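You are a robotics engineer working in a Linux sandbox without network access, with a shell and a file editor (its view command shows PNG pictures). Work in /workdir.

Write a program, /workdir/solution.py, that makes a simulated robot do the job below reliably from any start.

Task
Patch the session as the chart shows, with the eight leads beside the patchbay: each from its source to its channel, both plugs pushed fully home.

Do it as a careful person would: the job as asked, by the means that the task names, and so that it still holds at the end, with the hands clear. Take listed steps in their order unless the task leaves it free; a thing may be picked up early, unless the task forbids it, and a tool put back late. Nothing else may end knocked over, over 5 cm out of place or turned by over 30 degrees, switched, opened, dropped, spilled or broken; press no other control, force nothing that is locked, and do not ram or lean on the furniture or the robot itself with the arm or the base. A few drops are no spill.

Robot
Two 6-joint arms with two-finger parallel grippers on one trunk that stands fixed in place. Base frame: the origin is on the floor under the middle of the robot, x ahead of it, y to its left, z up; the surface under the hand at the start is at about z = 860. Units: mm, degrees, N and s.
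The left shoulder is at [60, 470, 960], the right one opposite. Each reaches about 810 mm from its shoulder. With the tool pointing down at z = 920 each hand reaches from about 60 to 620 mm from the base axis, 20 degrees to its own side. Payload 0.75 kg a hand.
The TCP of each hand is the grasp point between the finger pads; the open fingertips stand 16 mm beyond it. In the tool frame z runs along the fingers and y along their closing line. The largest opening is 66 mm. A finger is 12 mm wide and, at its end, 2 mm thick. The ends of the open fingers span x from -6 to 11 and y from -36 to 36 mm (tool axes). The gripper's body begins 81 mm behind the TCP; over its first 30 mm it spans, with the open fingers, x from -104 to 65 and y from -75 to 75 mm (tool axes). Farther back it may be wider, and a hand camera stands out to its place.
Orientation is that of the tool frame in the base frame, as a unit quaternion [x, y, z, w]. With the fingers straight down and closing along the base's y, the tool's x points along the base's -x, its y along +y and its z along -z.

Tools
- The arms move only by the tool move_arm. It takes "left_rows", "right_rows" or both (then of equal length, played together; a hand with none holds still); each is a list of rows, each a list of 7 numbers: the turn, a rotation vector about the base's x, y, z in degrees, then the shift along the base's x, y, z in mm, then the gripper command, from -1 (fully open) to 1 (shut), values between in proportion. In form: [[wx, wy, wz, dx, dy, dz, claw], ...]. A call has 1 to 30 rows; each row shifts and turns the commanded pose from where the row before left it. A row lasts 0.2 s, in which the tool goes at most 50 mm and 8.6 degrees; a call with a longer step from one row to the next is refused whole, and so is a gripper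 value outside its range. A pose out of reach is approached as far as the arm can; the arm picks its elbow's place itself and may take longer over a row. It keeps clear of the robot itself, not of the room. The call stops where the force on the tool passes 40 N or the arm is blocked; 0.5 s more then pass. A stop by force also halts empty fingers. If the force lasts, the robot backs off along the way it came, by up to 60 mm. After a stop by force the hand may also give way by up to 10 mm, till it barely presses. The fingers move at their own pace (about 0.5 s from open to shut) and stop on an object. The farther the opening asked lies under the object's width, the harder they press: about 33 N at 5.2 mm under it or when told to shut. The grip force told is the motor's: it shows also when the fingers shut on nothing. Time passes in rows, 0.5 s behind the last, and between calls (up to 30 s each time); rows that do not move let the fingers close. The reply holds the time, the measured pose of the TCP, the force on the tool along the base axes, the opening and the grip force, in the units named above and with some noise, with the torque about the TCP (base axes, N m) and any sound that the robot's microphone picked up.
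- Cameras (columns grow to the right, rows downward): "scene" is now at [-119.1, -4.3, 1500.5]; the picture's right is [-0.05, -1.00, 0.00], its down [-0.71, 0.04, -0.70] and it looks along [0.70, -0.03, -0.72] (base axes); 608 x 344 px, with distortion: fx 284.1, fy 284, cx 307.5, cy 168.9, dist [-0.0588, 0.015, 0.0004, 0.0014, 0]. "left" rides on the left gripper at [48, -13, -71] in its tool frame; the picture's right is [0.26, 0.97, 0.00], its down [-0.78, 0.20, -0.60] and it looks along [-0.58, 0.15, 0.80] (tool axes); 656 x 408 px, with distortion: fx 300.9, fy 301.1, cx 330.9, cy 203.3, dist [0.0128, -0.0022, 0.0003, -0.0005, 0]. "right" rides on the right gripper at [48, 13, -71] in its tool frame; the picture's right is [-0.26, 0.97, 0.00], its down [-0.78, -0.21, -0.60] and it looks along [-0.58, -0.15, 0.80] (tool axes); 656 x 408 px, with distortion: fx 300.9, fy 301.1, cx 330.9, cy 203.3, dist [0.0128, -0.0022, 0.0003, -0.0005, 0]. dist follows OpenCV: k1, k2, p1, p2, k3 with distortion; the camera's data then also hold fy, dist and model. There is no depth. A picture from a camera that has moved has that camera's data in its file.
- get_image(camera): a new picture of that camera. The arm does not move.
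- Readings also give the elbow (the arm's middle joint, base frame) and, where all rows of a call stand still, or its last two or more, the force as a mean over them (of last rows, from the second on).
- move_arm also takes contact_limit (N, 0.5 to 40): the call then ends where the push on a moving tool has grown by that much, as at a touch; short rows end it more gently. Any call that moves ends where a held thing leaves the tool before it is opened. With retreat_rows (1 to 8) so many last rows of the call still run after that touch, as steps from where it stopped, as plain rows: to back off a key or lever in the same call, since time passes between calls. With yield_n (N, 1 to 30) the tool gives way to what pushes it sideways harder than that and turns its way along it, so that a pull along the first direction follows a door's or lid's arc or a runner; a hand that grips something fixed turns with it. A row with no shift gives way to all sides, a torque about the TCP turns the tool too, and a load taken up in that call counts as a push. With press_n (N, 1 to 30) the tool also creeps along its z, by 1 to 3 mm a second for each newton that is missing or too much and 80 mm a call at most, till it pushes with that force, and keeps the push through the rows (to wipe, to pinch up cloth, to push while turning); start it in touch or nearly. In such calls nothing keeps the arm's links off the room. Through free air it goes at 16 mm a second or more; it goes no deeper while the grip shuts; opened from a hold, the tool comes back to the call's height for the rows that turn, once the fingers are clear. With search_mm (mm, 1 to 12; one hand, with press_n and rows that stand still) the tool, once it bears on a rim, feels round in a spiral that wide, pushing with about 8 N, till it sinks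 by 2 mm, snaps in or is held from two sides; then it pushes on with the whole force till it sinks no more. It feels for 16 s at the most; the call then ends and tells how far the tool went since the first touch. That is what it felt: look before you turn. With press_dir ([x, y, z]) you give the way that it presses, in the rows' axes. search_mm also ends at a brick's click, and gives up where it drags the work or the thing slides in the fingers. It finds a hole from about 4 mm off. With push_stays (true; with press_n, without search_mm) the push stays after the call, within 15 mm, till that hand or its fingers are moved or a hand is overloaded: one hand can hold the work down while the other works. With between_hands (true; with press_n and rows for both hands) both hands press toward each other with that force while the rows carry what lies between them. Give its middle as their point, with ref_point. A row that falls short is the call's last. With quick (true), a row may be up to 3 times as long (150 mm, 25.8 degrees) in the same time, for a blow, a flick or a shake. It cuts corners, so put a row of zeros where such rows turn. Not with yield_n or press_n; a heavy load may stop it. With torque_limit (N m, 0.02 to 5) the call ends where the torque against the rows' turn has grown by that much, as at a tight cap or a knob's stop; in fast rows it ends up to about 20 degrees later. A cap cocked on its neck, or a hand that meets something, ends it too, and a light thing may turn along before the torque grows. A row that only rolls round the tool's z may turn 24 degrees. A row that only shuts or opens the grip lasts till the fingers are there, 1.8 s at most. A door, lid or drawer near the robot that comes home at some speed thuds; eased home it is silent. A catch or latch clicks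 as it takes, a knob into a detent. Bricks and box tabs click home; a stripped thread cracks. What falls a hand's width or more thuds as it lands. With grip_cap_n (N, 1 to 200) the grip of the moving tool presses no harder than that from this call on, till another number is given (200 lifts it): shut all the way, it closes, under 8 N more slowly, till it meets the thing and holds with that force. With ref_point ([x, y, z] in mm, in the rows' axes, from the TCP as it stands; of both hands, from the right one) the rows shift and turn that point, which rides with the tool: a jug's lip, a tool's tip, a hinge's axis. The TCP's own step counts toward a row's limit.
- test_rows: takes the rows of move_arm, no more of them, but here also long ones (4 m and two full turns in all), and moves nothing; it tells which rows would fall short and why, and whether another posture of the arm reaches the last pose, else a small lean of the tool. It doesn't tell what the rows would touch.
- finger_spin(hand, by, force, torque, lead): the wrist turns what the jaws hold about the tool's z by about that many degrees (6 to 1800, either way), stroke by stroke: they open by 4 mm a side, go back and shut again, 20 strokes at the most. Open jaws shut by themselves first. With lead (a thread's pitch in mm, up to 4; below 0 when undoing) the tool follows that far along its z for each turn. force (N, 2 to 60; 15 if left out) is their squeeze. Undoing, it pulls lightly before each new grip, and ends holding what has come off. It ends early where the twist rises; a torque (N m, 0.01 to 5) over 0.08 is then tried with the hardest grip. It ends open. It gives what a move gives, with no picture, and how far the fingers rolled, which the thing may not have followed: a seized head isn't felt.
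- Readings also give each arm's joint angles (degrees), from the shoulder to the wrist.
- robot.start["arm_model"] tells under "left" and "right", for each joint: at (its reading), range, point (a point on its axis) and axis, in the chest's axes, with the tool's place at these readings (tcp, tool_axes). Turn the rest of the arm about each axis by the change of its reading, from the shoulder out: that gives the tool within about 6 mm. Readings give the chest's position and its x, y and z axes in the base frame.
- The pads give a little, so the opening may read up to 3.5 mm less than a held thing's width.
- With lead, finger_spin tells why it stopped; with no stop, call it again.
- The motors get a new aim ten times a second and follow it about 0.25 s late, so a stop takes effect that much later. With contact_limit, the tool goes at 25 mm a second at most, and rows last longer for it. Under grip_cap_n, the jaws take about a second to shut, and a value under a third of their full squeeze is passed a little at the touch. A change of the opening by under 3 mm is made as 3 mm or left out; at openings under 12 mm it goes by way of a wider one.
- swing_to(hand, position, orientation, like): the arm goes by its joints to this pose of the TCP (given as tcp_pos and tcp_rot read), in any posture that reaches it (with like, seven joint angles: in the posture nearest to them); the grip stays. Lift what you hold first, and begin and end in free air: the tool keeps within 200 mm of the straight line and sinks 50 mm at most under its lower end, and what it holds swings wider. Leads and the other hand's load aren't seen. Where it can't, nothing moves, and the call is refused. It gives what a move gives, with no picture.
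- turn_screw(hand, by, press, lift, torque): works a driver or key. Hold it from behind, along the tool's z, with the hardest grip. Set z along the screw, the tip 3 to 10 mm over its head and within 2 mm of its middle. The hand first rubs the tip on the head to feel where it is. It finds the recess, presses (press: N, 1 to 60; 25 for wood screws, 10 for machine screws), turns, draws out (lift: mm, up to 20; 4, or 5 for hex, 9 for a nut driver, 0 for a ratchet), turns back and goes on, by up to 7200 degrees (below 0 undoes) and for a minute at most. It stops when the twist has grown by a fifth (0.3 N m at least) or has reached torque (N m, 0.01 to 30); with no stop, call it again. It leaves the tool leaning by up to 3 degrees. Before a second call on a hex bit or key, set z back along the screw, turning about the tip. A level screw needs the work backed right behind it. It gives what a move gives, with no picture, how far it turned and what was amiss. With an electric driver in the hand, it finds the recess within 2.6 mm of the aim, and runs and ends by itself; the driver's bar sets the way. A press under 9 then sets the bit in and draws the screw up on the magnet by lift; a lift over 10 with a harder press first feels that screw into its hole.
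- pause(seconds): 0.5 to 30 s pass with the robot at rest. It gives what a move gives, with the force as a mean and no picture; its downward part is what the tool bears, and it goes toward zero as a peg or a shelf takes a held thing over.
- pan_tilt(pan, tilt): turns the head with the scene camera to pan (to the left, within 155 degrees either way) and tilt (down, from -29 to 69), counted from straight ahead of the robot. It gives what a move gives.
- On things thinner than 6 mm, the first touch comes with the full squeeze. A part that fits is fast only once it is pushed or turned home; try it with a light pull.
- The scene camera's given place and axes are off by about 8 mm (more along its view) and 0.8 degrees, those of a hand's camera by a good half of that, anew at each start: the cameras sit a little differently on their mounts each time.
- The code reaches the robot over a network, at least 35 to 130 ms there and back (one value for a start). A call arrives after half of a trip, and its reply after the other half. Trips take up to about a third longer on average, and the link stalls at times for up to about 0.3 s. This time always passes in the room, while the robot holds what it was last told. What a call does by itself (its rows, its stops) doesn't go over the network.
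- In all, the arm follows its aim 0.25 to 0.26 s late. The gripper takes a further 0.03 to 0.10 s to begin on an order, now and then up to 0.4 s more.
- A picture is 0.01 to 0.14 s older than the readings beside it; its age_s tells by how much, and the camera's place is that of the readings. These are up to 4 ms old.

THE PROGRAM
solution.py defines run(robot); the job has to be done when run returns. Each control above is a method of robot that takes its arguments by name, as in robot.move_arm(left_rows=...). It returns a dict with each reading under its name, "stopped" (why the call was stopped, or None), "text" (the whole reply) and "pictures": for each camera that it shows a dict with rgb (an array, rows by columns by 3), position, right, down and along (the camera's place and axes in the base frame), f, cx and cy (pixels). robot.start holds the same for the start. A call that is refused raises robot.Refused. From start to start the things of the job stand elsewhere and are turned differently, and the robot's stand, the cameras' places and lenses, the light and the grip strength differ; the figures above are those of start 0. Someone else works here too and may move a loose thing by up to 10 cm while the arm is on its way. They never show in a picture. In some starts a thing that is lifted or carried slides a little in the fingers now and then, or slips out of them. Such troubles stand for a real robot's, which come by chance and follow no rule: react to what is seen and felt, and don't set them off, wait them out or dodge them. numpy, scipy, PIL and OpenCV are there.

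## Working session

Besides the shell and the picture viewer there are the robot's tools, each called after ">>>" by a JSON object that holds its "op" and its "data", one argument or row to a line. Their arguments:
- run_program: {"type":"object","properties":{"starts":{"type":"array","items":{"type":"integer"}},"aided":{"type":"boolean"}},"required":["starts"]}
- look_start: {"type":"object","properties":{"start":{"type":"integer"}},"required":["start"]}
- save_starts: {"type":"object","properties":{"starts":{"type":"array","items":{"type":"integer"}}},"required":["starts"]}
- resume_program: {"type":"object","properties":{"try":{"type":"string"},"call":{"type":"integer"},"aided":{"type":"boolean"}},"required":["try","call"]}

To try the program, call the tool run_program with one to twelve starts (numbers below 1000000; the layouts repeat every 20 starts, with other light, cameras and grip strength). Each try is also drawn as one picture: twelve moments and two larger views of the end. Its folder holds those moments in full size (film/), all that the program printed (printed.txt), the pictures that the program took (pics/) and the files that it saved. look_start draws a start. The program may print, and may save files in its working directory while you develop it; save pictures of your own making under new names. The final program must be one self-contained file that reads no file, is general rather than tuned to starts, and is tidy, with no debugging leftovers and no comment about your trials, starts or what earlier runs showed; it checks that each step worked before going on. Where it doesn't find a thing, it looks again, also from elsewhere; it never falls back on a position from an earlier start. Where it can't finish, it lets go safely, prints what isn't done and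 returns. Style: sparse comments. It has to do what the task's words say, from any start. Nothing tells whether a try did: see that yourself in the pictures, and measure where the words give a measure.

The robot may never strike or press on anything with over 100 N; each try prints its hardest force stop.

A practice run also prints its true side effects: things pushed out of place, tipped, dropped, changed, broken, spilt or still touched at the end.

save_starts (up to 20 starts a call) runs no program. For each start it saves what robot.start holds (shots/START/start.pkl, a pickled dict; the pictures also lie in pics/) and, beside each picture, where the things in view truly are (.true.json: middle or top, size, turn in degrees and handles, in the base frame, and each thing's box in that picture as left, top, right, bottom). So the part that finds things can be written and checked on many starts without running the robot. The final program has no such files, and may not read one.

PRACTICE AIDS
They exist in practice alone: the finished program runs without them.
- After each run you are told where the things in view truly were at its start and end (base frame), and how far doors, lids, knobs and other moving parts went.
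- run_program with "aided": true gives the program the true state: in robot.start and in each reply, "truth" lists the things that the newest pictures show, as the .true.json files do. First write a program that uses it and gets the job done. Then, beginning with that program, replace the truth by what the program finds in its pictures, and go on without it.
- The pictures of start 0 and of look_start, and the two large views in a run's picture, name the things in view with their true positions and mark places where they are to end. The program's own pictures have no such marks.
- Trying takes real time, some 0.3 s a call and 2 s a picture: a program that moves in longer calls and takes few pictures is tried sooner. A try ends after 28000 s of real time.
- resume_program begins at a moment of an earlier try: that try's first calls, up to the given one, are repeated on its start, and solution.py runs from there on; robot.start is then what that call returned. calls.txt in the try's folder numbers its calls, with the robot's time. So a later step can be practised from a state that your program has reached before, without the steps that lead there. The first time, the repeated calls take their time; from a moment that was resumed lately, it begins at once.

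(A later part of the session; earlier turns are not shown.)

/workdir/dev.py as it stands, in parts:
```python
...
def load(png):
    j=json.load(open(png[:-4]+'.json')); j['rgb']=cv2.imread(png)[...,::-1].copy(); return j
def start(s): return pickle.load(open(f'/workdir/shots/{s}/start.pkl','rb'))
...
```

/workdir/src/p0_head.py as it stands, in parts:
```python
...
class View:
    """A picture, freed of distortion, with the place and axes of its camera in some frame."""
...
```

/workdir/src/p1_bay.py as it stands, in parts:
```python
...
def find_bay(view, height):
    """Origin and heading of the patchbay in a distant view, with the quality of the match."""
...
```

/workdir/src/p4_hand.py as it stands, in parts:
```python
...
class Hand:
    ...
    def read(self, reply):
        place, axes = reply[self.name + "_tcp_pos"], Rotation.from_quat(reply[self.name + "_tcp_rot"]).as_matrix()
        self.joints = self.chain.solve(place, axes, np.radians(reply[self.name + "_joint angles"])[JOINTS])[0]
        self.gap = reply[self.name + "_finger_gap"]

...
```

```bash
cd /workdir && cat src/p4_hand.py src/p5_job.py
```

```text
SLACK = np.radians([0.29, 0.6, 0.4, 0.12, 0.1, 0.2])
COMPLIANCE = np.radians([0.47, 0.28, 0.17, 1.1, 0.8, 1.8])
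FLEX = np.radians(0.35)
OPEN = 66.0


class Trouble(Exception):
    """A step did not work and has to be taken again."""


def tool_axes(axis, closing, angle):
    """Axes of a tool that holds a plug at `angle` degrees to its fingers, the tip on the camera's side."""
    cos, sin, normal = np.cos(np.radians(angle)), np.sin(np.radians(angle)), np.cross(axis, closing)
    return np.array([axis * sin - normal * cos, closing, axis * cos + normal * sin]).T


def upright(bearing, lean=0.0):
    """Axes of a tool that points down, its camera toward `bearing`, leaning away from the camera by `lean`."""
    return tool_axes(-UP, about_z(bearing) @ -EY, lean)


class Hand:
    """One arm, moved in the patchbay's frame. A Kalman filter keeps track of what its readings are off by."""

    def __init__(self, robot, name):
        start = robot.start
        self.robot, self.name, self.side = robot, name, 1 if name == "left" else -1
        self.chain = Chain(start["arm_model"][name], np.array(start["chest position"]), start["chest axes"])
        self.slack, self.claw = np.zeros(6), -1.0
        self.read(start)
        self.mount = View(start["pictures"][name]).within(*self.chain.forward(self.joints)[:2])
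        self.mount_shift, self.white, self.aim = np.zeros(3), np.array([0.09, -0.1]), self.joints
        self.expect_bay([380.0, 0.0, 910.0], 0.0)

    def expect_bay(self, origin, yaw):
        """State: the patchbay's origin and heading, then the lasting and the passing offsets of the joints."""
        self.state = np.r_[origin, np.radians([yaw, 0, 1.0, -1.3, 0, 0, 0]), np.zeros(6)]
        self.doubt = np.diag(np.r_[10, 10, 4, np.radians([1.5, 1.5, 1.0, 1.2, 2.5, 2.5, 2.5]), np.full(6, FLEX)] ** 2)

    def read(self, reply):
        place, axes = reply[self.name + "_tcp_pos"], Rotation.from_quat(reply[self.name + "_tcp_rot"]).as_matrix()
        self.joints = self.chain.solve(place, axes, np.radians(reply[self.name + "_joint angles"])[JOINTS])[0]
        self.gap = reply[self.name + "_finger_gap"]

    def frame(self):
        return self.state[:3], turn(UP * self.state[3]), self.state[4:10] + self.state[10:]

    def pose(self, joints=None):
        origin, frame, offsets = self.frame()
        place, axes, _ = self.chain.forward((self.joints if joints is None else joints) + offsets)
        return frame.T @ (place - origin), frame.T @ axes

    def joints_for(self, place, axes, seed=None):
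        """Joint angles that bring the tool to a pose, or None where it is out of reach."""
        origin, frame, offsets = self.frame()
        joints = self.chain.reach(origin + frame @ place, frame @ axes, None if seed is None else seed + offsets)
        return None if joints is None else joints - offsets

    def shoulder(self):
        origin, frame, _ = self.frame()
        return frame.T @ (self.chain.points[1] - origin)

    def inward(self, place):
        """Bearing from a place to the shoulder."""
        return heading(self.shoulder() - place)

    def within_reach(self, place, axes):
        """The pose, with the tool raised away from the shoulder as far as is needed to reach it."""
        hinge = unit(np.cross(UP, self.shoulder() - place))
        for angle in np.radians(np.arange(0, 100, 4)):
            if self.joints_for(place, turn(hinge * angle) @ axes) is not None:
                return place, turn(hinge * angle) @ axes
        raise Trouble("a place is out of reach")

    def path(self, poses, pace):
        """Joint angles row by row: straight lines between the poses, turning as the joints would."""
        path = [self.joints]
        for place, axes in poses:
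            first, last = path[-1], self.joints_for(place, axes)
            if last is None:
                raise Trouble("a place is out of reach")
            begin = self.pose(first)[0]
            turns = [self.pose(first + (last - first) * share)[1] for share in np.linspace(0, 1, 7)]
            swing = 6 * max(np.degrees(np.linalg.norm(turn_of(b @ a.T))) for a, b in zip(turns, turns[1:]))
            count = int(max(np.linalg.norm(place - begin) / pace, swing / 7.5)) + 1
            for share in np.arange(1, count + 1) / count:
                blend = first + (last - first) * share
                straight = self.joints_for(begin + (place - begin) * share, self.pose(blend)[1], blend)
                path.append(blend if straight is None else straight)
        return path

    def go(self, *poses, gap=None, pace=40.0, push=0.0, touching=False, **options):
        """Moves through the poses. Each joint is aimed ahead by its friction and by its share of a downward push."""
        path, rows = self.path(poses, pace), []
        note("path", self, path)  #DEV
        self.claw = self.claw if gap is None else 1 - 2 * gap / OPEN
        place, axes, _ = self.chain.forward(self.aim if touching else self.joints + self.slack)
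        for before, joints in zip(path, path[1:]):
            self.slack = np.clip(self.slack + 15 * (joints - before), -SLACK, SLACK)
            self.aim = joints + self.slack - COMPLIANCE * self.chain.forward(joints)[2][2] * push / 1000
            next_place, next_axes, _ = self.chain.forward(self.aim)
            row = np.r_[np.degrees(turn_of(next_axes @ axes.T)), next_place - place]
            parts = int(max(np.linalg.norm(row[:3]) / 8.55, np.linalg.norm(row[3:]) / 49.5)) + 1
            rows += [row / parts] * parts
            place, axes = next_place, next_axes
        for first in range(0, len(rows), 30):
            reply = self.play(rows[first:first + 30], **options)
            if reply["stopped"]:
                raise Trouble("the arm was stopped")
        return reply

    def play(self, rows, **options):
        rows = [[*map(float, row), self.claw] for row in rows]
        reply = self.robot.move_arm(**{self.name + "_rows": rows}, **options)
        self.take_in(reply)
        if reply["stopped"] or "press_n" in options:
            self.slack, self.aim = np.zeros(6), self.joints
        return reply

    def take_in(self, reply):
        before = self.joints
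        self.read(reply)
        keep = np.exp(-0.03 - np.linalg.norm(self.joints - before) / 0.7)
        decay = np.r_[np.ones(10), np.full(6, keep)]
        self.state = self.state * decay
        self.doubt = self.doubt * np.outer(decay, decay) + np.diag((1 - decay ** 2) * FLEX ** 2)

    def grip(self, gap, **options):
        self.claw = 1 - 2 * gap / OPEN
        return self.play([np.zeros(6)], **options)

    def camera(self, view):
        place, axes = self.pose()
        return view.at(place + axes @ (self.mount.place + self.mount_shift), axes @ self.mount.axes)

    def snap(self):
        view = View(self.robot.get_image(camera=self.name)["pictures"][self.name], self.white)
        axes = view.axes @ self.mount.axes.T
        self.joints = self.chain.solve(view.place - axes @ self.mount.place, axes, self.joints)[0]
        return self.camera(view)

    def look(self, anew=False):
        """A new view in the patchbay's frame, corrected by the panel where it shows."""
        view = self.snap()
        _, frame, offsets = self.frame()
        jacobian = self.chain.forward(self.joints + offsets)[2]
        shifts, turns = frame.T @ jacobian[:3], frame.T @ jacobian[3:]
        by_joint = np.vstack([shifts + np.cross(turns.T, view.place - self.pose()[0]).T, turns])
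        by_state = np.c_[np.vstack([-frame.T, np.zeros((3, 3))]), -np.r_[np.cross(UP, view.place), UP], by_joint, by_joint]
        doubt = by_state @ self.doubt @ by_state.T + np.diag([0.01] * 3 + [1e-6] * 3)
        reach = float(np.clip(round(3 * np.sqrt(np.diag(doubt) @ [1, 1, 0, 2e4, 2e4, 0])), 5, 16))
        fit = register_anew(view, doubt) if anew else register(view, doubt, np.zeros(6), reach)
        self.marks = 0
        if fit:
            nudge, left, self.marks, _ = fit
            gain = self.doubt @ by_state.T @ np.linalg.inv(doubt)
            self.state = self.state + gain @ nudge
            self.doubt = self.doubt - gain @ (doubt - left) @ gain.T
        note("look", self, view, self.camera(view), reach, fit)  #DEV
        return self.camera(view)


CHART = {"red": (1, 3), "blue": (2, 1), "yellow": (3, 5), "green": (4, 2),
         "orange": (5, 7), "white": (6, 4), "purple": (7, 8), "pink": (8, 6)}
PAD = np.array([5.5, 0.0, 9.0])
SURE = 0.43


def hand_points(gap):
    """Points on the fingers, the camera and the body of the gripper, in the tool's frame."""
    finger = ((16, 0, 11, 2), (4, -5, 15, 5), (-8, -8, 18, 8), (-20, -10, 22, 11), (-32, -12, 26, 14),
              (-45, -15, 30, 16), (-63, -20, 28, 22))
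    points = [(x, k * (gap / 2 + out * share), z)
              for z, back, front, out in finger for x in (back, front) for k in (-1, 1) for share in (0, 1)]
    points += [(x, y, z) for x, z in ((45, -60), (55, -59), (64, -58), (71, -67), (78, -77)) for y in range(-33, 34, 11)]
    points += product((-35, 35), (-42 - gap / 2, 42 + gap / 2), (-81,))
    points += product((-104, -70), (-25, 25), (-105, -135))
    return np.array(points + list(product((-45, 45), (-45, 45), (-200,))), float)


def outside_rod(points, first, last, radius):
    share = np.clip((points - first) @ (last - first) / np.sum((last - first) ** 2), 0, 1)
    return np.linalg.norm(points - first - share[..., None] * (last - first), axis=-1) - radius


def outside_fixtures(points):
    """Distance from the patchbay's sides, the chart behind it and the things at the back; floors may be touched."""
    x, y, z = np.moveaxis(points, -1, 0)
    bay = np.max([np.abs(x) - BAY_HALF[0], np.abs(y) - BAY_HALF[1], np.where(z > -1.5, z + 8, z)], 0)
    chart = np.max([0.3 * (z + BAY_HEIGHT) - 0.95 * (x - 85), y - 250, -200 - y, z - 250], 0)
    return np.min([bay, chart, np.maximum(200 - x, z - 45), z + BAY_HEIGHT + 10], 0)


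def tip_of(plug):
    return plug.middle + plug.axis * TIP


class Job:
    def __init__(self, robot):
        self.robot = robot
        self.hands = {1: Hand(robot, "left"), -1: Hand(robot, "right")}
        self.loose = {colour: [] for colour in CHART}
        self.seated = {}

    def clearance(self, place, axes, gap, but=None):
        """Distance of the hand from what it could hit, for one pose or many."""
        points = place[..., None, :] + hand_points(gap) @ np.swapaxes(axes, -1, -2)
        rods = [(jack(*key), jack(*key) + UP * height, radius) for key in self.seated for height, radius in ((28, RADIUS), (42, 4))]
        for plug in sum(self.loose.values(), []):
            if plug is not but and np.linalg.norm(place - plug.middle, axis=-1).min() < 120:
                rods += [(plug.middle - 10 * plug.axis, plug.middle + 15 * plug.axis, RADIUS), (plug.middle, tip_of(plug), 2)]
        return np.min([outside_fixtures(points)] + [outside_rod(points, *rod) for rod in rods], 0).min(-1)

    def park(self, hand):
        place = hand.shoulder() + about_z(-15 * hand.side) @ [210, 0, 150]
        hand.go((place, upright(180)), gap=OPEN)

    def set_out(self):
        for hand in self.hands.values():
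            self.park(hand)
        origin, yaw, quality = find_bay(View(self.robot.get_image(camera="scene")["pictures"]["scene"]), 910)
        note("log", "bay", origin, yaw, quality)  #DEV
        for hand in self.hands.values():
            hand.expect_bay(origin, yaw)
            views = [hand.snap()]
            hand.go(hand.within_reach(np.array([-30, hand.side * 300, 130]), upright(180, -15)))
            views.append(hand.snap())
            shift = mount_shift([view.at(hand.mount.place, hand.mount.axes) for view in views], hand.gap)
            note("log", "mount", shift)  #DEV
            hand.mount_shift = shift
            hand.go(hand.within_reach(np.array([-20, hand.side * 160, 120]), upright(hand.side * 80, -10)))
            hand.white = hand.white + white_of(hand.look(anew=True))
            self.survey(hand, np.array([0, hand.side * 260, -43]), CHART)
            if hand.side == 1 and getattr(self, "one", 0): return  #DEV

    def survey(self, hand, spot, colours):
        hand.go(hand.within_reach(np.r_[spot[:2] - [25, 0], 110], upright(180, -15)), gap=OPEN)
        self.sight(hand.look(), colours, spot, 150)

    def sight(self, view, colours, around, within):
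        for colour in colours:
            fresh = [plug for plug in loose_plugs(view, colour, around, within) if plug.quality > SURE
                     and all(np.linalg.norm(plug.middle - jack(*key) - UP * COLLAR) > 12 for key in self.seated)]
            note("plugs", view, colour, fresh)  #DEV
            old = [plug for plug in self.loose[colour]
                   if all(np.linalg.norm(plug.middle - new.middle) > 18 for new in fresh)]
            self.loose[colour] = (fresh + old)[:2 - list(self.seated.values()).count(colour)]

    def grasp(self, hand, plug):
        """The tool's pose and opening for a loose plug, chosen to keep clear of what is around it."""
        level, options = unit(np.cross(plug.axis + 1e-3 * EX, UP)), []
        for angle, roll, skew in product((28, 40, 55, 70, 80, 90, 100, 110), range(-180, 180, 10), (0, -12, 12)):
            axes = tool_axes(plug.axis, turn(plug.axis * np.radians(roll)) @ unit(np.cross(np.cross(plug.axis, level), plug.axis)), angle)
            slant = np.degrees(np.arccos(np.clip(-axes[2, 2], -1, 1)))
            if slant < 50:
                cost = 0.02 * abs(angle - 28) + 0.04 * max(angle - 60, 0) + 1.5 * (angle > 45) + (slant / 25) ** 2 + 4 * abs(axes[2, 1]) + 0.2 * abs(skew)
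                options.append((cost, axes @ about_z(skew)))
        costs, axes = (np.array(part) for part in zip(*options))
        choices = []
        for gap in (30, 22):
            corners = plug.middle + (hand_points(gap)[:8] - PAD) @ axes.swapaxes(1, 2)
            short = np.clip((floor_at(corners) - corners[..., 2]).max(1), 0, None) / -axes[:, 2, 2]
            places = plug.middle - axes @ PAD - axes[..., 2] * short[:, None]
            room = np.min([self.clearance(places - axes[..., 2] * back, axes, gap, plug) for back in (0, 20, 55)], 0)
            total = costs + 0.3 * (30 - gap) + np.clip(9 - room, 0, None) + 0.5 * short + 3 * np.clip(short - 4, 0, None)
            choices += zip(total, room, places, axes, [gap] * len(axes))
        for cost, room, place, axes, gap in sorted(choices, key=lambda choice: choice[0])[:300]:
            if all(hand.joints_for(place - axes[:, 2] * back, axes) is not None for back in (0, 30)):
                note("log", "grasp", cost, room, gap, np.degrees(np.arccos([axes[:, 2] @ plug.axis, -axes[2, 2]])))  #DEV
                return place, axes, gap
        raise Trouble("a plug is out of reach")

    def pick(self, hand, colour, plug):
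        place, axes, gap = self.grasp(hand, plug)
        hover = place - axes[:, 2] * 55 + axes[:, 0] * 20 * (axes[:, 0] @ plug.axis) ** 2
        hand.go(hand.within_reach(np.r_[hover[:2], max(hover[2] + 40, 80)], axes), hand.within_reach(hover, axes), gap=44)
        self.sight(hand.look(), [colour], plug.middle, 60)
        plug = min(self.loose[colour], key=lambda other: np.linalg.norm(other.middle - plug.middle))
        place, axes, gap = self.grasp(hand, plug)
        hand.go((place - axes[:, 2] * 30, axes), (place - axes[:, 2] * 25, axes), (place - UP * 1, axes), gap=gap, pace=14)
        place, axes = hand.pose()
        note("log", "picked at", axes.T @ (plug.middle - place))  #DEV
        hand.grip(0)
        self.loose[colour] = [other for other in self.loose[colour] if other is not plug]
        if not 9.5 < hand.gap < 13.5:
            raise Trouble("the fingers missed the plug")
        held = Plug(axes.T @ (plug.middle - place) * [1, 0, 1], unit(axes.T @ plug.axis * [1, 0, 1]))
        hand.go(hand.within_reach(np.r_[place[:2], max(place[2] + 40, 45)], axes), touching=True)
        return self.in_hand(hand, colour, held, 4, 8)

    def pivot(self, hand, colour, held, angle):
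        """Turns the plug toward the line of the fingers, by its tip against the patchbay's cheek."""
        out, first = hand.side * EY, hand_angle(held)
        spot, poses = out * BAY_HALF[1] - UP * 22, []
        for share in np.linspace(0, 1, 7):
            axes = upright(heading(-out), np.clip(first - 65, 0, 25) * (1 - share))
            now = np.radians(first + (angle - first) * share)
            axis = np.array([np.sin(now), 0, np.cos(now)])
            poses.append((spot - out * (2 - 3 * share) - axes @ (held.middle + axis * (TIP - 3)) + out * 2, axes))
        place, axes = poses[0]
        hand.go((place + out * 25 + UP * 45, axes), (place + out * 22 + UP * 5, axes), (place + out * 12, axes), pace=30)
        hand.go(*poses, pace=10, grip_cap_n=10)
        place, axes = poses[-1]
        hand.go((place + out * 12, axes), (place + out * 16 + UP * 30, axes), pace=20, touching=True, grip_cap_n=200)
        return self.in_hand(hand, colour, Plug(held.middle, axis), 4, 10)

    def stance(self, hand, target, held):
        """The tool's axes that hold the plug upright over a jack, clear of the plugs around it."""
        options, tip = [], tip_of(held)
        for swing in range(-60, 61, 10):
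            axes = upright(hand.inward(target) + swing, hand_angle(held))
            room = self.clearance(target - UP * 30 - axes @ tip, axes, 22)
            options.append((0.05 * abs(swing) + max(0.0, 8 - room), room, axes))
        for _, room, axes in sorted(options, key=lambda option: option[0]):
            if hand.joints_for(target + UP * 12 - axes @ tip, axes) is not None:
                note("log", "stance", room, heading(axes[:, 0]) - hand.inward(target))  #DEV
                return axes
        raise Trouble("a jack is out of reach")

    def in_hand(self, hand, colour, held, slide, swing):
        view = hand.look().within(*hand.pose())
        held = held_plug(view, colour, held, slide, swing)
        note("held", hand, view, colour, held)  #DEV
        return held
```

```bash
cd /workdir && cat e.py; cat src/d_tail.py 2>/dev/null || cat d_tail.py; cat dev.py; cat sh.py; cat mg.py
```

```text
def truth(h,tag):
    v=h.look(); T=[t for t in Dev.truth or [] if t['name']=='red patch plug']; p,A=h.pose(); o,F,_=h.frame()
    t=min(T,key=lambda t:np.linalg.norm(t['centre']-(o+F@p))) if T else None
    dlog('T',tag,'tip',p+A@tip_of(Dev.held)-Dev.target,'lean',np.degrees((A@Dev.held.axis)[:2]),t and (t['centre'],t['tilt']))
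    return t
def exp(job):
    job.one=1; job.set_out()
    h=job.hands[1]
    plug=max(job.loose['red'],key=lambda p:p.middle[1])
    held=job.pick(h,'red',plug); held=job.pivot(h,'red',held,25); note('point')
    for key in (('source',1),('channel',2),('source',2),('channel',3)):
        target=Dev.target=jack(*key); dlog('=====',key)
        held=Plug(held.middle*[1,0,1],unit(held.axis*[1,0,1]))
        axes=job.stance(h,target,held); tip=tip_of(held)
        at=lambda z:(target+UP*z-axes@tip,axes)
        h.go(h.within_reach(*at(45)),h.within_reach(*at(22)),pace=30)
        Dev.held=job.in_hand(h,'red',held,1.5,2); tip=tip_of(Dev.held)
        h.go(at(10),pace=10); truth(h,10)
        h.go(at(3),pace=10); truth(h,3)
        for z in (-8,-17,-26): h.go(at(z),pace=6,touching=z<-8); truth(h,z)
        for f in (6,12,18,24,30):
            z=(h.pose()[0]+h.pose()[1]@tip)[2]
            r=h.go(at(z-1),push=f,touching=True); r2=h.play([np.zeros(6)]*2); truth(h,'F%d'%f)
            if r.get('heard') or r2.get('heard'): break
        z=(h.pose()[0]+h.pose()[1]@tip)[2]
        h.go(at(z+.5),touching=True); truth(h,'rest')
        for f in (10,18,26,32):
            h.go(at(z+3),push=-f,touching=True); t=truth(h,'pull%d'%f)
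            if (h.pose()[0]+h.pose()[1]@tip)[2]>z+6: break
        h.go(at(25),pace=10,touching=True); held=job.in_hand(h,'red',held,3,5); note('point')
def run(robot): dev_run(robot,exp)
import os, pickle, time, traceback
np.set_printoptions(precision=1, suppress=True, linewidth=220)
class Dev:
    log=None; calls=[]; n=0; robot=None; recs=[]; last=None; truth=None; job=None; clock=0; t0=time.time()
def dlog(*a):
    if Dev.log is None: Dev.log=open('log.txt','w'); os.makedirs('im',exist_ok=True)
    print(f'[{Dev.n} {Dev.clock:.0f}]',*[round(float(x),2) if isinstance(x,float) else x for x in a],file=Dev.log,flush=True)
class Spy:
    def __init__(s,robot): s._r=robot; s.start=robot.start; s.Refused=robot.Refused
    def __getattr__(s,k):
        f=getattr(s._r,k)
        def call(**kw):
            r=f(**kw); Dev.n+=1; Dev.clock=r.get('clock',Dev.clock)
            Dev.calls.append((Dev.n,k,kw,{a:b for a,b in r.items() if a not in('pictures','text')}))
            if k=='get_image':
                c=kw['camera']; p=r['pictures'][c]; Dev.last=f'im/{Dev.n:04d}_{c[0]}.png'
                cv2.imwrite(Dev.last,p['rgb'][...,::-1]); T=r.get('truth'); Dev.truth=T['things'] if isinstance(T,dict) else T
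            elif k=='move_arm':
                h='left' if 'left_rows' in kw else 'right'
                dlog('mv',h[0],len(kw[h+'_rows']),{a:b for a,b in kw.items() if 'rows' not in a and a!='press_dir'} or '',np.array(r[h+'_tcp_pos']),'F',np.array(r[h+'_contact_force']),'gap',r[h+'_finger_gap'],r[h+'_grip_force'],r['stopped'] or '',r.get('heard') or '',r.get(f'the {h} tool went since the first touch') or '')
            return r
        return call
def rec(kind,view,**kw):
    Dev.recs.append(dict(kind=kind,file=Dev.last,pic={k:v for k,v in view.picture.items() if k!='rgb'},place=view.place,axes=view.axes,white=Dev.job.hands[1 if Dev.last[-5]=='l' else -1].white,truth=Dev.truth,**kw))
def note(kind,*a):
    if kind=='log': dlog(*a)
    elif kind=='path':
        h,path=a
        if Dev.job:
            c=[Dev.job.clearance(*h.pose(q),h.gap) for q in path]
            if min(c)<3: dlog('   tight',np.array(c).round())
    elif kind=='look':
        h,prior,view,reach,fit=a
        if fit: dlog('   look',h.name[0],h.pose()[0],'marks',fit[2:],'reach',reach,'moved',view.place-prior.place)
        rec('look',view,pose=h.pose(),hand=h.name,prior=(prior.place,prior.axes),seated=dict(Dev.job.seated))
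    elif kind=='plugs':
        view,c,P=a
        if P: dlog('   plugs',c,[(p.middle.round(),round(heading(p.axis)),round(np.degrees(np.arcsin(p.axis[2]))),round(float(p.quality),2)) for p in P])
    elif kind=='held':
        h,view,c,p=a; place,axes=h.pose()
        dlog('   held',p.middle,'angle',hand_angle(p),'side',float(np.degrees(p.axis[1])),'q',float(p.quality),'tip',place+axes@(p.middle+p.axis*TIP),[(t['centre'],t['tilt']) for t in Dev.truth or [] if t['name']==c+' patch plug'])
        rec('held',view,colour=c,pose=(place,axes),plug=tuple(p),hand=h.name)
    elif kind=='point':
        job=Dev.job; state=dict(job.__dict__,robot=None,hands={k:dict(h.__dict__,robot=None,chain=None,mount=(h.mount.place,h.mount.axes)) for k,h in job.hands.items()})
        def plain(x):
            if isinstance(x,Plug): return ('Plug',)+tuple(x)
            if isinstance(x,dict): return {k:plain(v) for k,v in x.items()}
            if isinstance(x,list): return [plain(v) for v in x]
            return x
        pickle.dump((Dev.n,plain(state)),open(f'ck_{Dev.n:04d}.pkl','wb')); dlog('== point',*a); pickle.dump(Dev.recs,open('recs.pkl','wb'))
def dev_job(robot,resume=None):
    spy=Spy(robot)
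    if resume:
        folder=resume.rsplit('/',1)[0]
        spy.start=pickle.load(open(f'/workdir/runs/{folder}/start.pkl','rb'))
    pickle.dump(dict(spy.start),open('start.pkl','wb'))
    job=Dev.job=Job(spy)
    if resume:
        def full(x):
            if isinstance(x,tuple) and x and isinstance(x[0],str) and x[0]=='Plug': return Plug(*x[1:])
            if isinstance(x,dict): return {k:full(v) for k,v in x.items()}
            if isinstance(x,list): return [full(v) for v in x]
            return x
        Dev.n,state=pickle.load(open(f'/workdir/runs/{resume}.pkl','rb')); state=full(state)
        for k,h in job.hands.items(): h.__dict__.update({a:b for a,b in state['hands'][k].items() if a not in('robot','chain','mount')})
        job.__dict__.update({a:b for a,b in state.items() if a not in('robot','hands')})
    return job
def dev_run(robot,f,resume=None):
    try: f(dev_job(robot,resume))
    except Exception: dlog(traceback.format_exc()); print(traceback.format_exc()[-600:])
    finally: pickle.dump(Dev.recs,open('recs.pkl','wb')); pickle.dump(Dev.calls,open('calls.pkl','wb')); dlog('real',time.time()-Dev.t0)
import glob, json, pickle, time, sys
exec(''.join(open(f).read() for f in sorted(glob.glob('/workdir/src/p*.py'))))
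def note(*a): pass
np.set_printoptions(precision=2, suppress=True, linewidth=200)
def load(png):
    j=json.load(open(png[:-4]+'.json')); j['rgb']=cv2.imread(png)[...,::-1].copy(); return j
def start(s): return pickle.load(open(f'/workdir/shots/{s}/start.pkl','rb'))
def logpics(run):
    out=[]
    for e in pickle.load(open(f'/workdir/runs/{run}/log.pkl','rb')):
        if 'img' in e:
            e['pic']['rgb']=cv2.imread(f'/workdir/runs/{run}/'+e['img'])[...,::-1].copy(); out.append(e)
    return out
def tile(ims,cols,path='v/a.png'):
    H=max(i.shape[0] for i in ims); W=max(i.shape[1] for i in ims)
    ims=[np.pad(i,((0,H-i.shape[0]),(0,W-i.shape[1]),(0,0))) for i in ims]
    while len(ims)%cols: ims.append(ims[0]*0)
    cv2.imwrite(path,np.vstack([np.hstack(ims[i:i+cols]) for i in range(0,len(ims),cols)])[...,::-1])
def dot(im,u,c=(0,255,0),r=2): cv2.circle(im,(int(round(u[0]*16)),int(round(u[1]*16))),int(r*16),c,1,cv2.LINE_AA,4)
def draw_plug(im,v,m,a,k=1,c=(0,255,0),off=(0,0)):
    spots=plug_outline((m-v.place)@a>0,False)[0]; M=PlugMatcher.__new__(PlugMatcher); M.view=v
    for u in M.pixels(np.r_[m,a][None],spots[:len(spots)//2])[0]: dot(im,(u-off+.5)*k-.5,c,0.6)
def crop_plug(v,p,text='',size=(130,170),k=2,gamma=.7):
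    u=np.round(v.project(p.middle+p.axis*12)); off=u-np.array(size)//2
    im=cv2.warpAffine(v.rgb,np.array([[k,0,(-off[0]+.5)*k-.5],[0,k,(-off[1]+.5)*k-.5]]),(int(size[0]*k),int(size[1]*k)),flags=cv2.INTER_CUBIC)
    im=(255*(im/255.)**gamma).astype(np.uint8); draw_plug(im,v,p.middle,p.axis,k,off=off); cv2.putText(im,text,(2,13),0,.45,(255,255,255),1); return im
def recs(run):
    R=pickle.load(open(f'/workdir/runs/{run}/recs.pkl','rb'))
    for r in R:
        def view(r=r):
            return View(dict(r['pic'],rgb=cv2.imread(f'/workdir/runs/{run}/'+r['file'])[...,::-1].copy()),r.get('white',(.09,-.1))).at(r['place'],r['axes'])
        r['view']=view
    return R
import sys,re
# pairs each truth line with the force of the move before it
last=''
for l in open(f'runs/{sys.argv[1]}/log.txt'):
    if ' mv ' in l: m=re.search(r'F (\[.*?\]) gap \S+ \S+(.*)',l); last=m.group(1)+m.group(2).rstrip(); heard=globals().get('heard','')+m.group(2).strip()
    elif '] T ' in l and not re.search(r'T (10|3) ',l): print(l.split('] T ')[1].strip().replace('.0,',',').replace('.0]',']'),last,heard[:40]); heard=''
    elif '=====' in l or 'held' in l and 'angle' in l: print(l.strip()[:70])
import sys, cv2, numpy as np
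# usage: mg.py out cols scale files...
out,cols,sc=sys.argv[1],int(sys.argv[2]),float(sys.argv[3])
ims=[]
for f in sys.argv[4:]:
    im=cv2.imread(f)
    c=np.zeros((408,656,3),np.uint8); 
    if im.shape[0]>408 or im.shape[1]>656:
        k=min(408/im.shape[0],656/im.shape[1]); im=cv2.resize(im,None,fx=k,fy=k,interpolation=cv2.INTER_AREA)
    c[:im.shape[0],:im.shape[1]]=im[:408,:656]
    c=cv2.resize(c,None,fx=sc,fy=sc,interpolation=cv2.INTER_CUBIC if sc>1 else cv2.INTER_AREA)
    cv2.putText(c,f.split('/')[-1][:-4],(5,c.shape[0]-8),0,0.55,(0,255,255),2)
    ims.append(c)
while len(ims)%cols: ims.append(np.zeros_like(ims[0]))
cv2.imwrite(out,np.vstack([np.hstack(ims[i:i+cols]) for i in range(0,len(ims),cols)]))
```

View /workdir/start0/pics/000_scene.png

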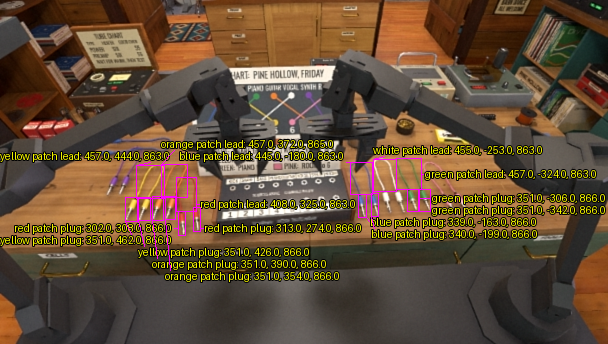

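View /workdir/runs/012_start0/film.png

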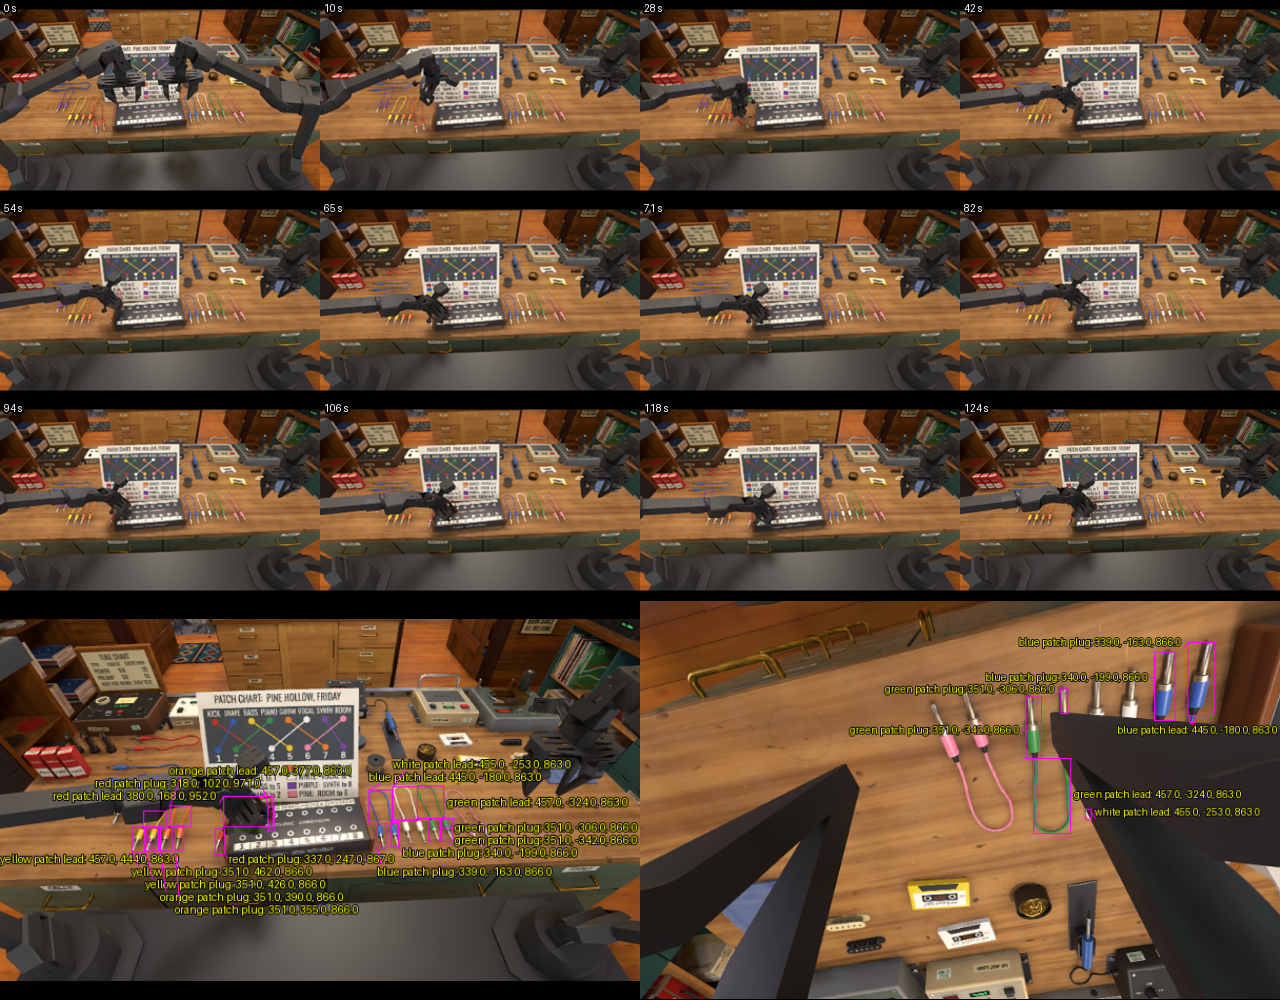

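```bash
cd /workdir && head -90 runs/012_start0/log.txt | cut -c1-230; ls runs/012_start0 runs/012_start0/film
```

```text
[1 2] mv l 8  [ 255.2  417.7 1112.1] F [ 5.4 -1.9  4.7] gap 65.9 0.3   
[2 5] mv r 9  [ 256.  -418.4 1113.7] F [5.2 2.5 6.1] gap 65.9 0.1   
[3 5] bay [371.4  37.6 910. ] 4.0 0.74
[5 6] mv l 4  [ 314.5  338.3 1035. ] F [-6.7  3.6 -4.1] gap 65.9 0.2   
[6 6] mount [ 0.  -1.1 -1.4]
[7 10] mv l 14  [ 337.3  200.3 1029.3] F [-6.6  8.  -5.5] gap 65.9 0.1   
[8 10]    look l [ -6.7 155.  120.3] marks (44, 4) reach 16.0 moved [ 7.6 -5.4  2.2]
[9 14] mv l 13  [ 313.9  301.5 1023.6] F [ 7.3 -4.7  2.5] gap 65.9 0.0   
[10 14]    look l [-22.8 261.2 113.8] marks (3, 6) reach 16.0 moved [ 2.5 -0.  -0.9]
[10 14]    plugs red [(array([-14., 236., -43.]), -164, 0, 0.56), (array([-24., 271., -43.]), -163, 0, 0.56)]
[10 14]    plugs orange [(array([ 29., 309., -43.]), 177, 0, 0.53), (array([ 31., 345., -43.]), 177, 0, 0.51)]
[10 14] grasp 3.93 9.95 30 [80. 10.]
[11 20] mv l 5  [307.6 312.  933.1] F [ 1.  -0.8  3.9] gap 43.9 0.1   
[12 20]    plugs red [(array([-24., 271., -43.]), -164, 0, 0.67)]
[12 20] grasp 3.93 9.65 30 [80. 10.]
[12 20]    tight [38. 33. 27. 19. 14.  6.  3.]
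[13 22] mv l 6  [318.6 313.8 876.9] F [ 2.3  0.8 10.9] gap 29.9 0.0   
[13 22] picked at [ 4.7 -0.5 10.5]
[14 23] mv l 1  [318.4 313.6 876.9] F [0.2 0.7 8.5] gap 11.9 32.5   
[15 24] mv l 3  [319.6 312.2 953.7] F [ 1.1  0.8 -6. ] gap 11.9 33.0   
[16 24]    held [ 4.2  0.2 11.8] angle 79.57 side -0.52 q 0.52 tip [-71.  256.5  33.7] [([303.0, 308.0, 944.0], 90), ([317.0, 271.0, 867.0], 88)]
[17 28] mv l 14  [337.5 275.7 918.3] F [-6.4  5.1 -0.7] gap 11.9 33.0   
[18 30] mv l 8 {'grip_cap_n': 10} [341.4 249.7 942. ] F [ 7.2 -4.8  1. ] gap 12.6 9.3   
[19 31] mv l 3 {'grip_cap_n': 200} [339.6 259.4 971.3] F [ 0.2 -1.8 -5.7] gap 11.9 33.1   
[20 31]    held [ 3.2  0.4 11.5] angle 33.04 side 0.78 q 0.63 tip [ -2.7 187.    8.8] [([341.0, 251.0, 949.0], 32), ([319.0, 267.0, 868.0], 82)]
[20 31] == point
[20 31] ===== ('source', 1)
[20 31] stance 20.27 0.0
[21 36] mv l 20  [373.9 183.3 989.3] F [2.  0.2 4. ] gap 11.5 33.2   
[22 36]    look l [ 28.  135.3  80.5] marks (24, 5) reach 15.0 moved [-0.6  0.   0.4]
[22 36]    held [ 3.2  0.3 11.6] angle 33.28 side 0.23 q 0.58 tip [ 27.2 134.   19. ] [([376.0, 180.0, 965.0], 2), ([332.0, 232.0, 868.0], 82)]
[23 37] mv l 1  [373.3 183.4 981.5] F [ 8.2 -5.5 -0.1] gap 11.5 32.3   
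[24 37]    look l [ 27.  135.2  73.3] marks (23, 5) reach 7.0 moved [-0.1  0.3  0. ]
[24 37] T 10 tip [-0.3  0.2 11.6] lean [-0.   0.4] ([377.0, 179.0, 958.0], 1)
[25 38] mv l 1  [373.7 184.1 971.7] F [2.  0.8 3.9] gap 11.5 32.7   
[26 38]    look l [ 27.4 135.5  63.5] marks (22, 6) reach 5.0 moved [ 0.  -0.1  0.1]
[26 38] T 3 tip [0.7 0.4 1.8] lean [0.5 0.3] ([377.0, 180.0, 949.0], 2)
[27 40] mv l 2  [373.7 184.2 961.6] F [-0.3 -0.5  4.3] gap 11.9 32.6   
[28 40]    look l [ 27.6 135.5  53.4] marks (17, 8) reach 5.0 moved [0. 0. 0.]
[28 40] T -8 tip [-0.1  0.1 -8.3] lean [-0.4  0.1] ([377.0, 179.0, 939.0], 1)
[29 41] mv l 2  [374.2 183.5 957.5] F [-1.4  2.2  9.7] gap 11.9 32.7   
[30 41]    look l [ 27.5 134.7  49.3] marks (12, 12) reach 5.0 moved [-0.3  0.   0. ]
[30 41] T -17 tip [  0.3  -0.6 -12.4] lean [0.  0.2] ([377.0, 179.0, 934.0], 1)
[31 42] mv l 3  [375.5 182.6 951.9] F [-4.1  0.5 14.7] gap 11.5 33.0   
[32 42]    look l [ 28.4 133.5  43.6] marks (9, 12) reach 5.0 moved [-0.1  0.   0.1]
[32 42] T -26 tip [  1.8  -2.1 -18.1] lean [ 0.6 -0.1] ([378.0, 178.0, 929.0], 1)
[33 43] mv l 1  [375.2 182.8 952. ] F [-3.7  0.9 -0.6] gap 11.5 32.8   
[34 44] mv l 2  [375.1 182.9 952. ] F [-2.4  1.  -0.5] gap 11.5 32.8   
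[35 44]    look l [ 28.3 133.9  43.6] marks (9, 12) reach 5.0 moved [ 0.2 -0.1 -0. ]
[35 44] T F6 tip [  1.3  -1.5 -18.1] lean [0.2 0.1] ([378.0, 178.0, 929.0], 1)
[36 45] mv l 1  [374.7 183.4 951.8] F [ 7.9 -7.3  6.5] gap 11.5 32.7   
[37 46] mv l 2  [374.1 184.  951.5] F [ 4.8 -5.   4.3] gap 11.9 33.0   
[38 46]    look l [ 27.7 135.   43.2] marks (11, 12) reach 5.0 moved [ 0.  -0.  -0.1]
[38 46] T F12 tip [  0.   -0.1 -18.6] lean [-0.3  0.4] ([377.0, 179.0, 928.0], 1)
[39 47] mv l 1  [373.9 183.9 951.2] F [ 5.6 -3.6 12.1] gap 11.9 33.3   
[40 48] mv l 2  [373.8 183.9 951.2] F [ 5.2 -3.7 12.3] gap 11.9 32.9   
[41 48]    look l [ 27.4 134.8  42.9] marks (10, 12) reach 5.0 moved [-0.1  0.  -0. ]
[41 48] T F18 tip [  0.    0.1 -18.8] lean [-0.2  0.6] ([377.0, 179.0, 928.0], 1)
[42 49] mv l 1  [374.  184.2 950.8] F [ 4.4 -6.  16.7] gap 11.5 33.2   
[43 50] mv l 2  [374.  184.3 950.7] F [ 3.9 -6.4 17.5] gap 11.5 33.1   
[44 50]    look l [ 27.5 135.1  42.6] marks (11, 12) reach 5.0 moved [-0.  -0.2  0.2]
[44 50] T F24 tip [ -0.1   0.2 -19.2] lean [-0.4  0.5] ([377.0, 179.0, 928.0], 1)
[45 51] mv l 1  [374.  184.1 950.3] F [ 5.8 -3.1 21.6] gap 11.9 32.9   
[46 52] mv l 2  [374.  184.1 950.3] F [ 5.3 -3.2 22. ] gap 11.5 33.0   
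[47 52]    look l [ 27.3 135.   42.1] marks (8, 14) reach 5.0 moved [0.  0.  0.1]
[47 52] T F30 tip [ -0.2   0.3 -19.7] lean [-0.2  0.7] ([377.0, 179.0, 927.0], 1)
[48 53] mv l 1  [373.8 184.  950.4] F [ 6.9 -9.  -3.6] gap 11.5 32.9   
[49 53]    look l [ 27.2 135.1  42.1] marks (11, 12) reach 5.0 moved [-0.1  0.3 -0.1]
[49 53] T rest tip [ -0.2   0.1 -19.6] lean [-0.2  0.4] ([377.0, 179.0, 927.0], 1)
[50 54] mv l 1  [373.7 183.9 954.6] F [ -2.2   2.1 -12.8] gap 11.9 33.4   
[51 54]    look l [ 27.2 135.2  46.7] marks (11, 12) reach 5.0 moved [ 0.   0.1 -0.2]
[51 54] T pull10 tip [ -0.   0. -15.] lean [0.  0.3] ([377.0, 179.0, 932.0], 1)
[52 54] mv l 1  [374.8 182.8 956.5] F [-0.8 -0.6 -8.1] gap 11.5 32.7   
[53 54]    look l [ 28.  134.1  48.5] marks (13, 11) reach 5.0 moved [0.1 0.  0.1]
[53 54] T pull18 tip [  1.   -1.6 -13.2] lean [ 0.3 -0.2] ([377.0, 178.0, 934.0], 1)
[54 56] mv l 4  [374.  183.5 995.8] F [ 0.7  1.8 -5.1] gap 11.5 32.2   
[55 56]    look l [ 28.  135.5  87.9] marks (26, 1) reach 7.0 moved [0.  0.2 0.1]
[55 56]    held [ 3.1  0.3 11.6] angle 36.26 side 0.47 q 0.52 tip [ 29.  135.4  26.6] [([377.0, 180.0, 973.0], 2), ([331.0, 233.0, 868.0], 82)]
[55 56] == point
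[55 56] ===== ('channel', 2)
[55 56] stance 20.03 0.0
[56 58] mv l 4  [317.4 142.3 990.6] F [ 0.  -1.2  3.5] gap 11.5 33.1   
[57 58]    look l [-31.9  97.7  82.4] marks (29, 15) reach 8.0 moved [0.4 0.5 0. ]
[57 58]    held [ 3.1  0.3 11.7] angle 36.9 side 0.72 q 0.47 tip [-29.3  95.1  21.1] [([320.0, 137.0, 967.0], 1), ([336.0, 232.0, 867.0], 90)]
[58 59] mv l 2  [317.2 143.2 979.6] F [2.6 0.  3.3] gap 11.5 32.8   
[59 59]    look l [-32.2  98.3  71.5] marks (27, 18) reach 5.0 moved [0.  0.  0.1]
[59 59] T 10 tip [0.9 0.7 9.9] lean [0.4 1. ] ([320.0, 138.0, 957.0], 1)
[60 60] mv l 1  [315.8 142.8 973.1] F [2.3 0.6 4.5] gap 11.5 33.2   
[61 60]    look l [-33.7  98.   65. ] marks (29, 17) reach 5.0 moved [ 0.2 -0.  -0.2]
[61 60] T 3 tip [-0.6  0.1  3.5] lean [0.3 0.8] ([319.0, 137.0, 950.0], 2)
runs/012_start0:
calls.pkl
calls.txt
ck_0020.pkl
ck_0055.pkl
ck_0090.pkl
ck_0127.pkl
ck_0164.pkl
film
film.png
im
log.txt
pics
printed.txt
recs.pkl
solution.py
start.pkl

runs/012_start0/film:
00_0s.png
01_10s.png
02_28s.png
03_42s.png
04_54s.png
05_65s.png
06_71s.png
07_82s.png
08_94s.png
09_106s.png
10_118s.png
11_124s.png
```

```bash
cd /workdir && cat t15.py; cat t7.py; python3 - <<'E'
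import pickle
R=pickle.load(open('reg.pkl','rb')); print(type(R), (list(R.items())[:1] if isinstance(R,dict) else R[:1]))
import json
print(open('shots/0/pics/000_scene.true.json').read()[:900])
E
tail -3 runs/012_start0/log.txt
```

```text
from dev import *
np.set_printoptions(precision=2,suppress=True,linewidth=200)
for s in (0,1,12):
    run=f'012_start{s}'; st=pickle.load(open(f'runs/{run}/start.pkl','rb')); h='left'; K=Chain(st['arm_model'][h],np.array(st['chest position']),st['chest axes'])
    P,A=np.array(st[h+'_tcp_pos']),Rotation.from_quat(st[h+'_tcp_rot']).as_matrix(); X=[];Y=[];N=[]
    for n,k,kw,r in pickle.load(open(f'runs/{run}/calls.pkl','rb')):
        if k!='move_arm' or 'left_rows' not in kw: continue
        for w in kw['left_rows']: P=P+w[3:6]; A=turn(np.radians(w[:3]))@A
        q=K.solve(np.array(r[h+'_tcp_pos']),Rotation.from_quat(r[h+'_tcp_rot']).as_matrix(),np.radians(r[h+'_joint angles'])[JOINTS])[0]
        c=K.solve(P,A,q)[0]; J=K.forward(q)[2]
        tau=-(J[:3].T@np.array(r[h+'_contact_force'])/1000+J[3:].T@np.array(r[h+'_torque']))
        X.append(np.degrees(c-q)); Y.append(tau); N.append(n)
    X,Y,N=np.array(X),np.array(Y),np.array(N); print(run,len(X))
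    if s==0:
        for n,x,y in list(zip(N,X,Y))[:24]: print(n,x,y)
    X,Y=X[N>20],Y[N>20]
    for j in range(6):
        k,b=np.polyfit(Y[:,j],X[:,j],1); print('  j',j,'deg/Nm %.3f off %.2f res %.3f'%(k,b,np.std(X[:,j]-k*Y[:,j]-b)),'range',np.percentile(X[:,j],[0,100]),np.percentile(Y[:,j],[0,100]))
from dev import *
D=pickle.load(open('reg.pkl','rb'))
for (s,h),(rows,o,yaw) in D.items():
    if s==17: continue
    st=start(s); K=Chain(st['arm_model'][h],np.array(st['chest position']),st['chest axes'])
    for use in (0,1):
        def res(x):
            out=[]
            for q,b,B in rows:
                J=K.forward(q)[2]
                p,A,_=K.forward(q+np.radians(x[:6]-use*J[2]/400*np.r_[0,x[10],x[11],x[12],x[12],0])); Z=about_z(yaw+x[9])
                out.append(np.r_[Z.T@(p-o-x[6:9])-b,np.degrees(turn_of(Z.T@A@B.T))*2])
            out=np.ravel(out); out=np.sign(out)*np.sqrt(2*np.log1p(out**2/2))
            return np.r_[out,x[:6]/2,x[6:8]/10,x[8]/1,x[9]/1.5,x[10:]/5]
        f=least_squares(res,np.zeros(13)); R=f.fun[:-13].reshape(-1,6); R[:,3:]/=2
        print(s,h[0],use,'fit',f.x,'rms',R.std(0))
print(K.forward(rows[0][0])[2][2])
<class 'dict'> [((0, 'left'), ([(array([0.83868883, 0.07648635, 1.41388211, 0.01255061, 1.65818267,
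       0.49213965]), array([-30.04254411, 144.54160355, 168.57864327]), array([[-9.41807581e-01,  3.36152122e-01, -4.80266900e-04],
       [ 3.36129761e-01,  9.41759614e-01,  1.02768250e-02],
       [ 3.90687250e-03,  9.51735968e-03, -9.99947077e-01]])), (array([ 0.80217804, -0.08939972,  1.9216955 ,  0.0694381 ,  0.84390576,
       -0.11072304]), array([ -6.74710777, 121.73898711,  98.63375865]), array([[-0.56938739,  0.78126392,  0.25578251],
       [ 0.69031314,  0.62335107, -0.367289  ],
       [-0.44639194, -0.0325597 , -0.89424499]])), (array([ 0.80485435,  0.06473112,  1.80514201, -0.26278773,  0.84762244,
        0.58371374]), array([ 54.87165548, 124.05216417,  81.32649755]), array([[-0.82720468,  0.36222554,  0.42956383],
       [ 0.30871614,  0.93174048, -0.19119106],
       [-0.46949629, -0.02554085, -0.88256495]])), (array([0.67623948, 0.36436485, 1.19138476, 0.13905491, 1.81559531,
       0.51422526]), array([ 21.88765719, 148.19780049, 119.25317784]), array([[-0.95953816,  0.1767355 , -0.21920556],
       [ 0.17385754,  0.98423408,  0.032509  ],
       [ 0.22149507, -0.00691692, -0.97513696]])), (array([0.66451794, 0.25762086, 1.35441568, 0.16072189, 1.60320645,
       1.17825683]), array([ 26.71001849, 142.90105916, 114.63862563]), array([[-0.85935977, -0.49070134, -0.14392008],
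       [-0.48813873,  0.87102633, -0.05507915],
       [ 0.1523856 ,  0.02292016, -0.98805531]])), (array([0.62057167, 0.106213  , 1.51493752, 0.21026555, 1.43689356,
       2.00274847]), array([ 22.9107354 , 158.06428477, 130.49210439]), array([[-0.16497667, -0.9852323 , -0.04582596],
       [-0.96409518,  0.17089169, -0.20326463],
       [ 0.20809415,  0.01064667, -0.97805085]])), (array([ 0.72148029,  0.2168632 ,  1.37397535,  0.02344457,  1.56195469,
       -0.48843451]), array([ 28.1566673 , 142.55037031, 124.59258003]), array([[-0.35639698,  0.93427837, -0.01025247],
       [ 0.93422541,  0.35650164,  0.011378  ],
       [ 0.01428524, -0.00552304, -0.99988271]])), (array([ 0.82646476,  0.24627133,  1.35383385, -0.11950572,  1.68135249,
       -0.91102775]), array([  5.86732991, 144.75948125, 121.42242177]), array([[ 0.15447159,  0.9877632 ,  0.02150338],
       [ 0.96728955, -0.15563083,  0.20032465],
       [ 0.20121991, -0.01014447, -0.97949356]])), (array([ 0.78640014, -0.08735374,  1.92088681,  0.07920048,  0.84175788,
       -0.13179513]), array([ -2.30889517, 124.49279124,  98.77228958]), array([[-0.56887336,  0.78133759,  0.25669959],
       [ 0.6901096 ,  0.623284  , -0.36778498],
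       [-0.44736098, -0.03207222, -0.89377823]]))], array([371.29569691,  37.92898297, 910.        ]), 4.0))]
{"time_s": 0.0, "things": [{"name": "red patch lead", "centre": [408.0, 325.0, 863.0], "corners": [[336.0, 320.0, 866.0], [347.0, 285.0, 866.0], [464.0, 327.0, 862.0], [455.0, 356.0, 862.0]], "top_z": 867.0, "box": [176, 177, 196, 211]}, {"name": "red patch plug", "centre": [302.0, 308.0, 866.0], "size": [14.0, 14.0, 72.0], "yaw": 110.0, "tilt": 90, "foot_top_z": [857.0, 876.0], "box": [178, 211, 185, 235]}, {"name": "red patch plug", "centre": [313.0, 274.0, 866.0], "size": [14.0, 14.0, 72.0], "yaw": 109.0, "tilt": 90, "foot_top_z": [857.0, 876.0], "box": [193, 207, 200, 231]}, {"name": "blue patch lead", "centre": [445.0, -180.0, 863.0], "corners": [[375.0, -163.0, 866.0], [376.0, -199.0, 866.0], [500.0, -192.0, 862.0], [499.0, -162.0, 862.0]], "top_z": 867.0, "box": [350, 162, 372, 194]}, {"name": "blue patch plug", "centre": [339.0, -163.0, 866.0], "size": [14.0, 14.0, 72.0], "yaw": 
[164 124]    held [ 4.1  0.1 11.5] angle 43.27 side 0.32 q 0.39 tip [-31.6  58.8  24.8] [([318.0, 102.0, 971.0], 10), ([337.0, 247.0, 867.0], 90)]
[164 124] == point
[164 124] real 650.06
```

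```bash
cd /workdir && cat > t16.py <<'E'
from dev import *
import os
class R: pass
bays={}
for s in range(20):
    T=[t for f in glob.glob(f'shots/{s}/pics/*.true.json') for t in json.load(open(f))['things'] if 'bay' in t['name']]
    st=start(s); o,yaw,q=find_bay(View(st['pictures']['scene']),910); bays[s]=(o,yaw,q,T[:1])
    print(s,o,yaw,round(q,2),[(t['name'],t['centre'],t.get('yaw')) for t in T[:1]])
pickle.dump(bays,open('bays.pkl','wb'))
E
python3 t16.py; grep -h "bay" runs/007_start*/printed.txt runs/009_start*/printed.txt runs/010_start*/printed.txt | head -30
```

```text
0 [371.27  37.97 910.  ] 4.0 0.74 []
1 [315.25 -31.08 910.  ] -4.0 0.73 []
2 [305.55  72.03 910.  ] -2.0 0.81 []
3 [378.75  47.47 910.  ] -2.0 0.65 []
4 [309.17  44.22 910.  ] -2.0 0.82 []
5 [ 411.65 -118.97  910.  ] -2.0 0.76 []
6 [375.04 -90.37 910.  ] 4.0 0.82 []
7 [ 320.06 -148.01  910.  ] -2.0 0.76 []
8 [457.31  35.49 910.  ] 0.0 0.78 []
9 [413.27 -87.76 910.  ] -6.0 0.8 []
10 [377.64  23.52 910.  ] 2.0 0.82 []
11 [317.04  63.88 910.  ] 0.0 0.75 []
12 [297.03 -21.87 910.  ] -2.0 0.74 []
13 [ 366.37 -101.01  910.  ] -2.0 0.84 []
14 [281.02  59.76 910.  ] 4.0 0.71 []
15 [310.53 -37.28 910.  ] 0.0 0.73 []
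16 [360.76  17.53 910.  ] 0.0 0.8 []
17 [394.99 -60.51 910.  ] -2.0 0.76 []
18 [ 305.52 -127.09  910.  ] -4.0 0.82 []
19 [ 378.03 -112.67  910.  ] -4.0 0.75 []
```

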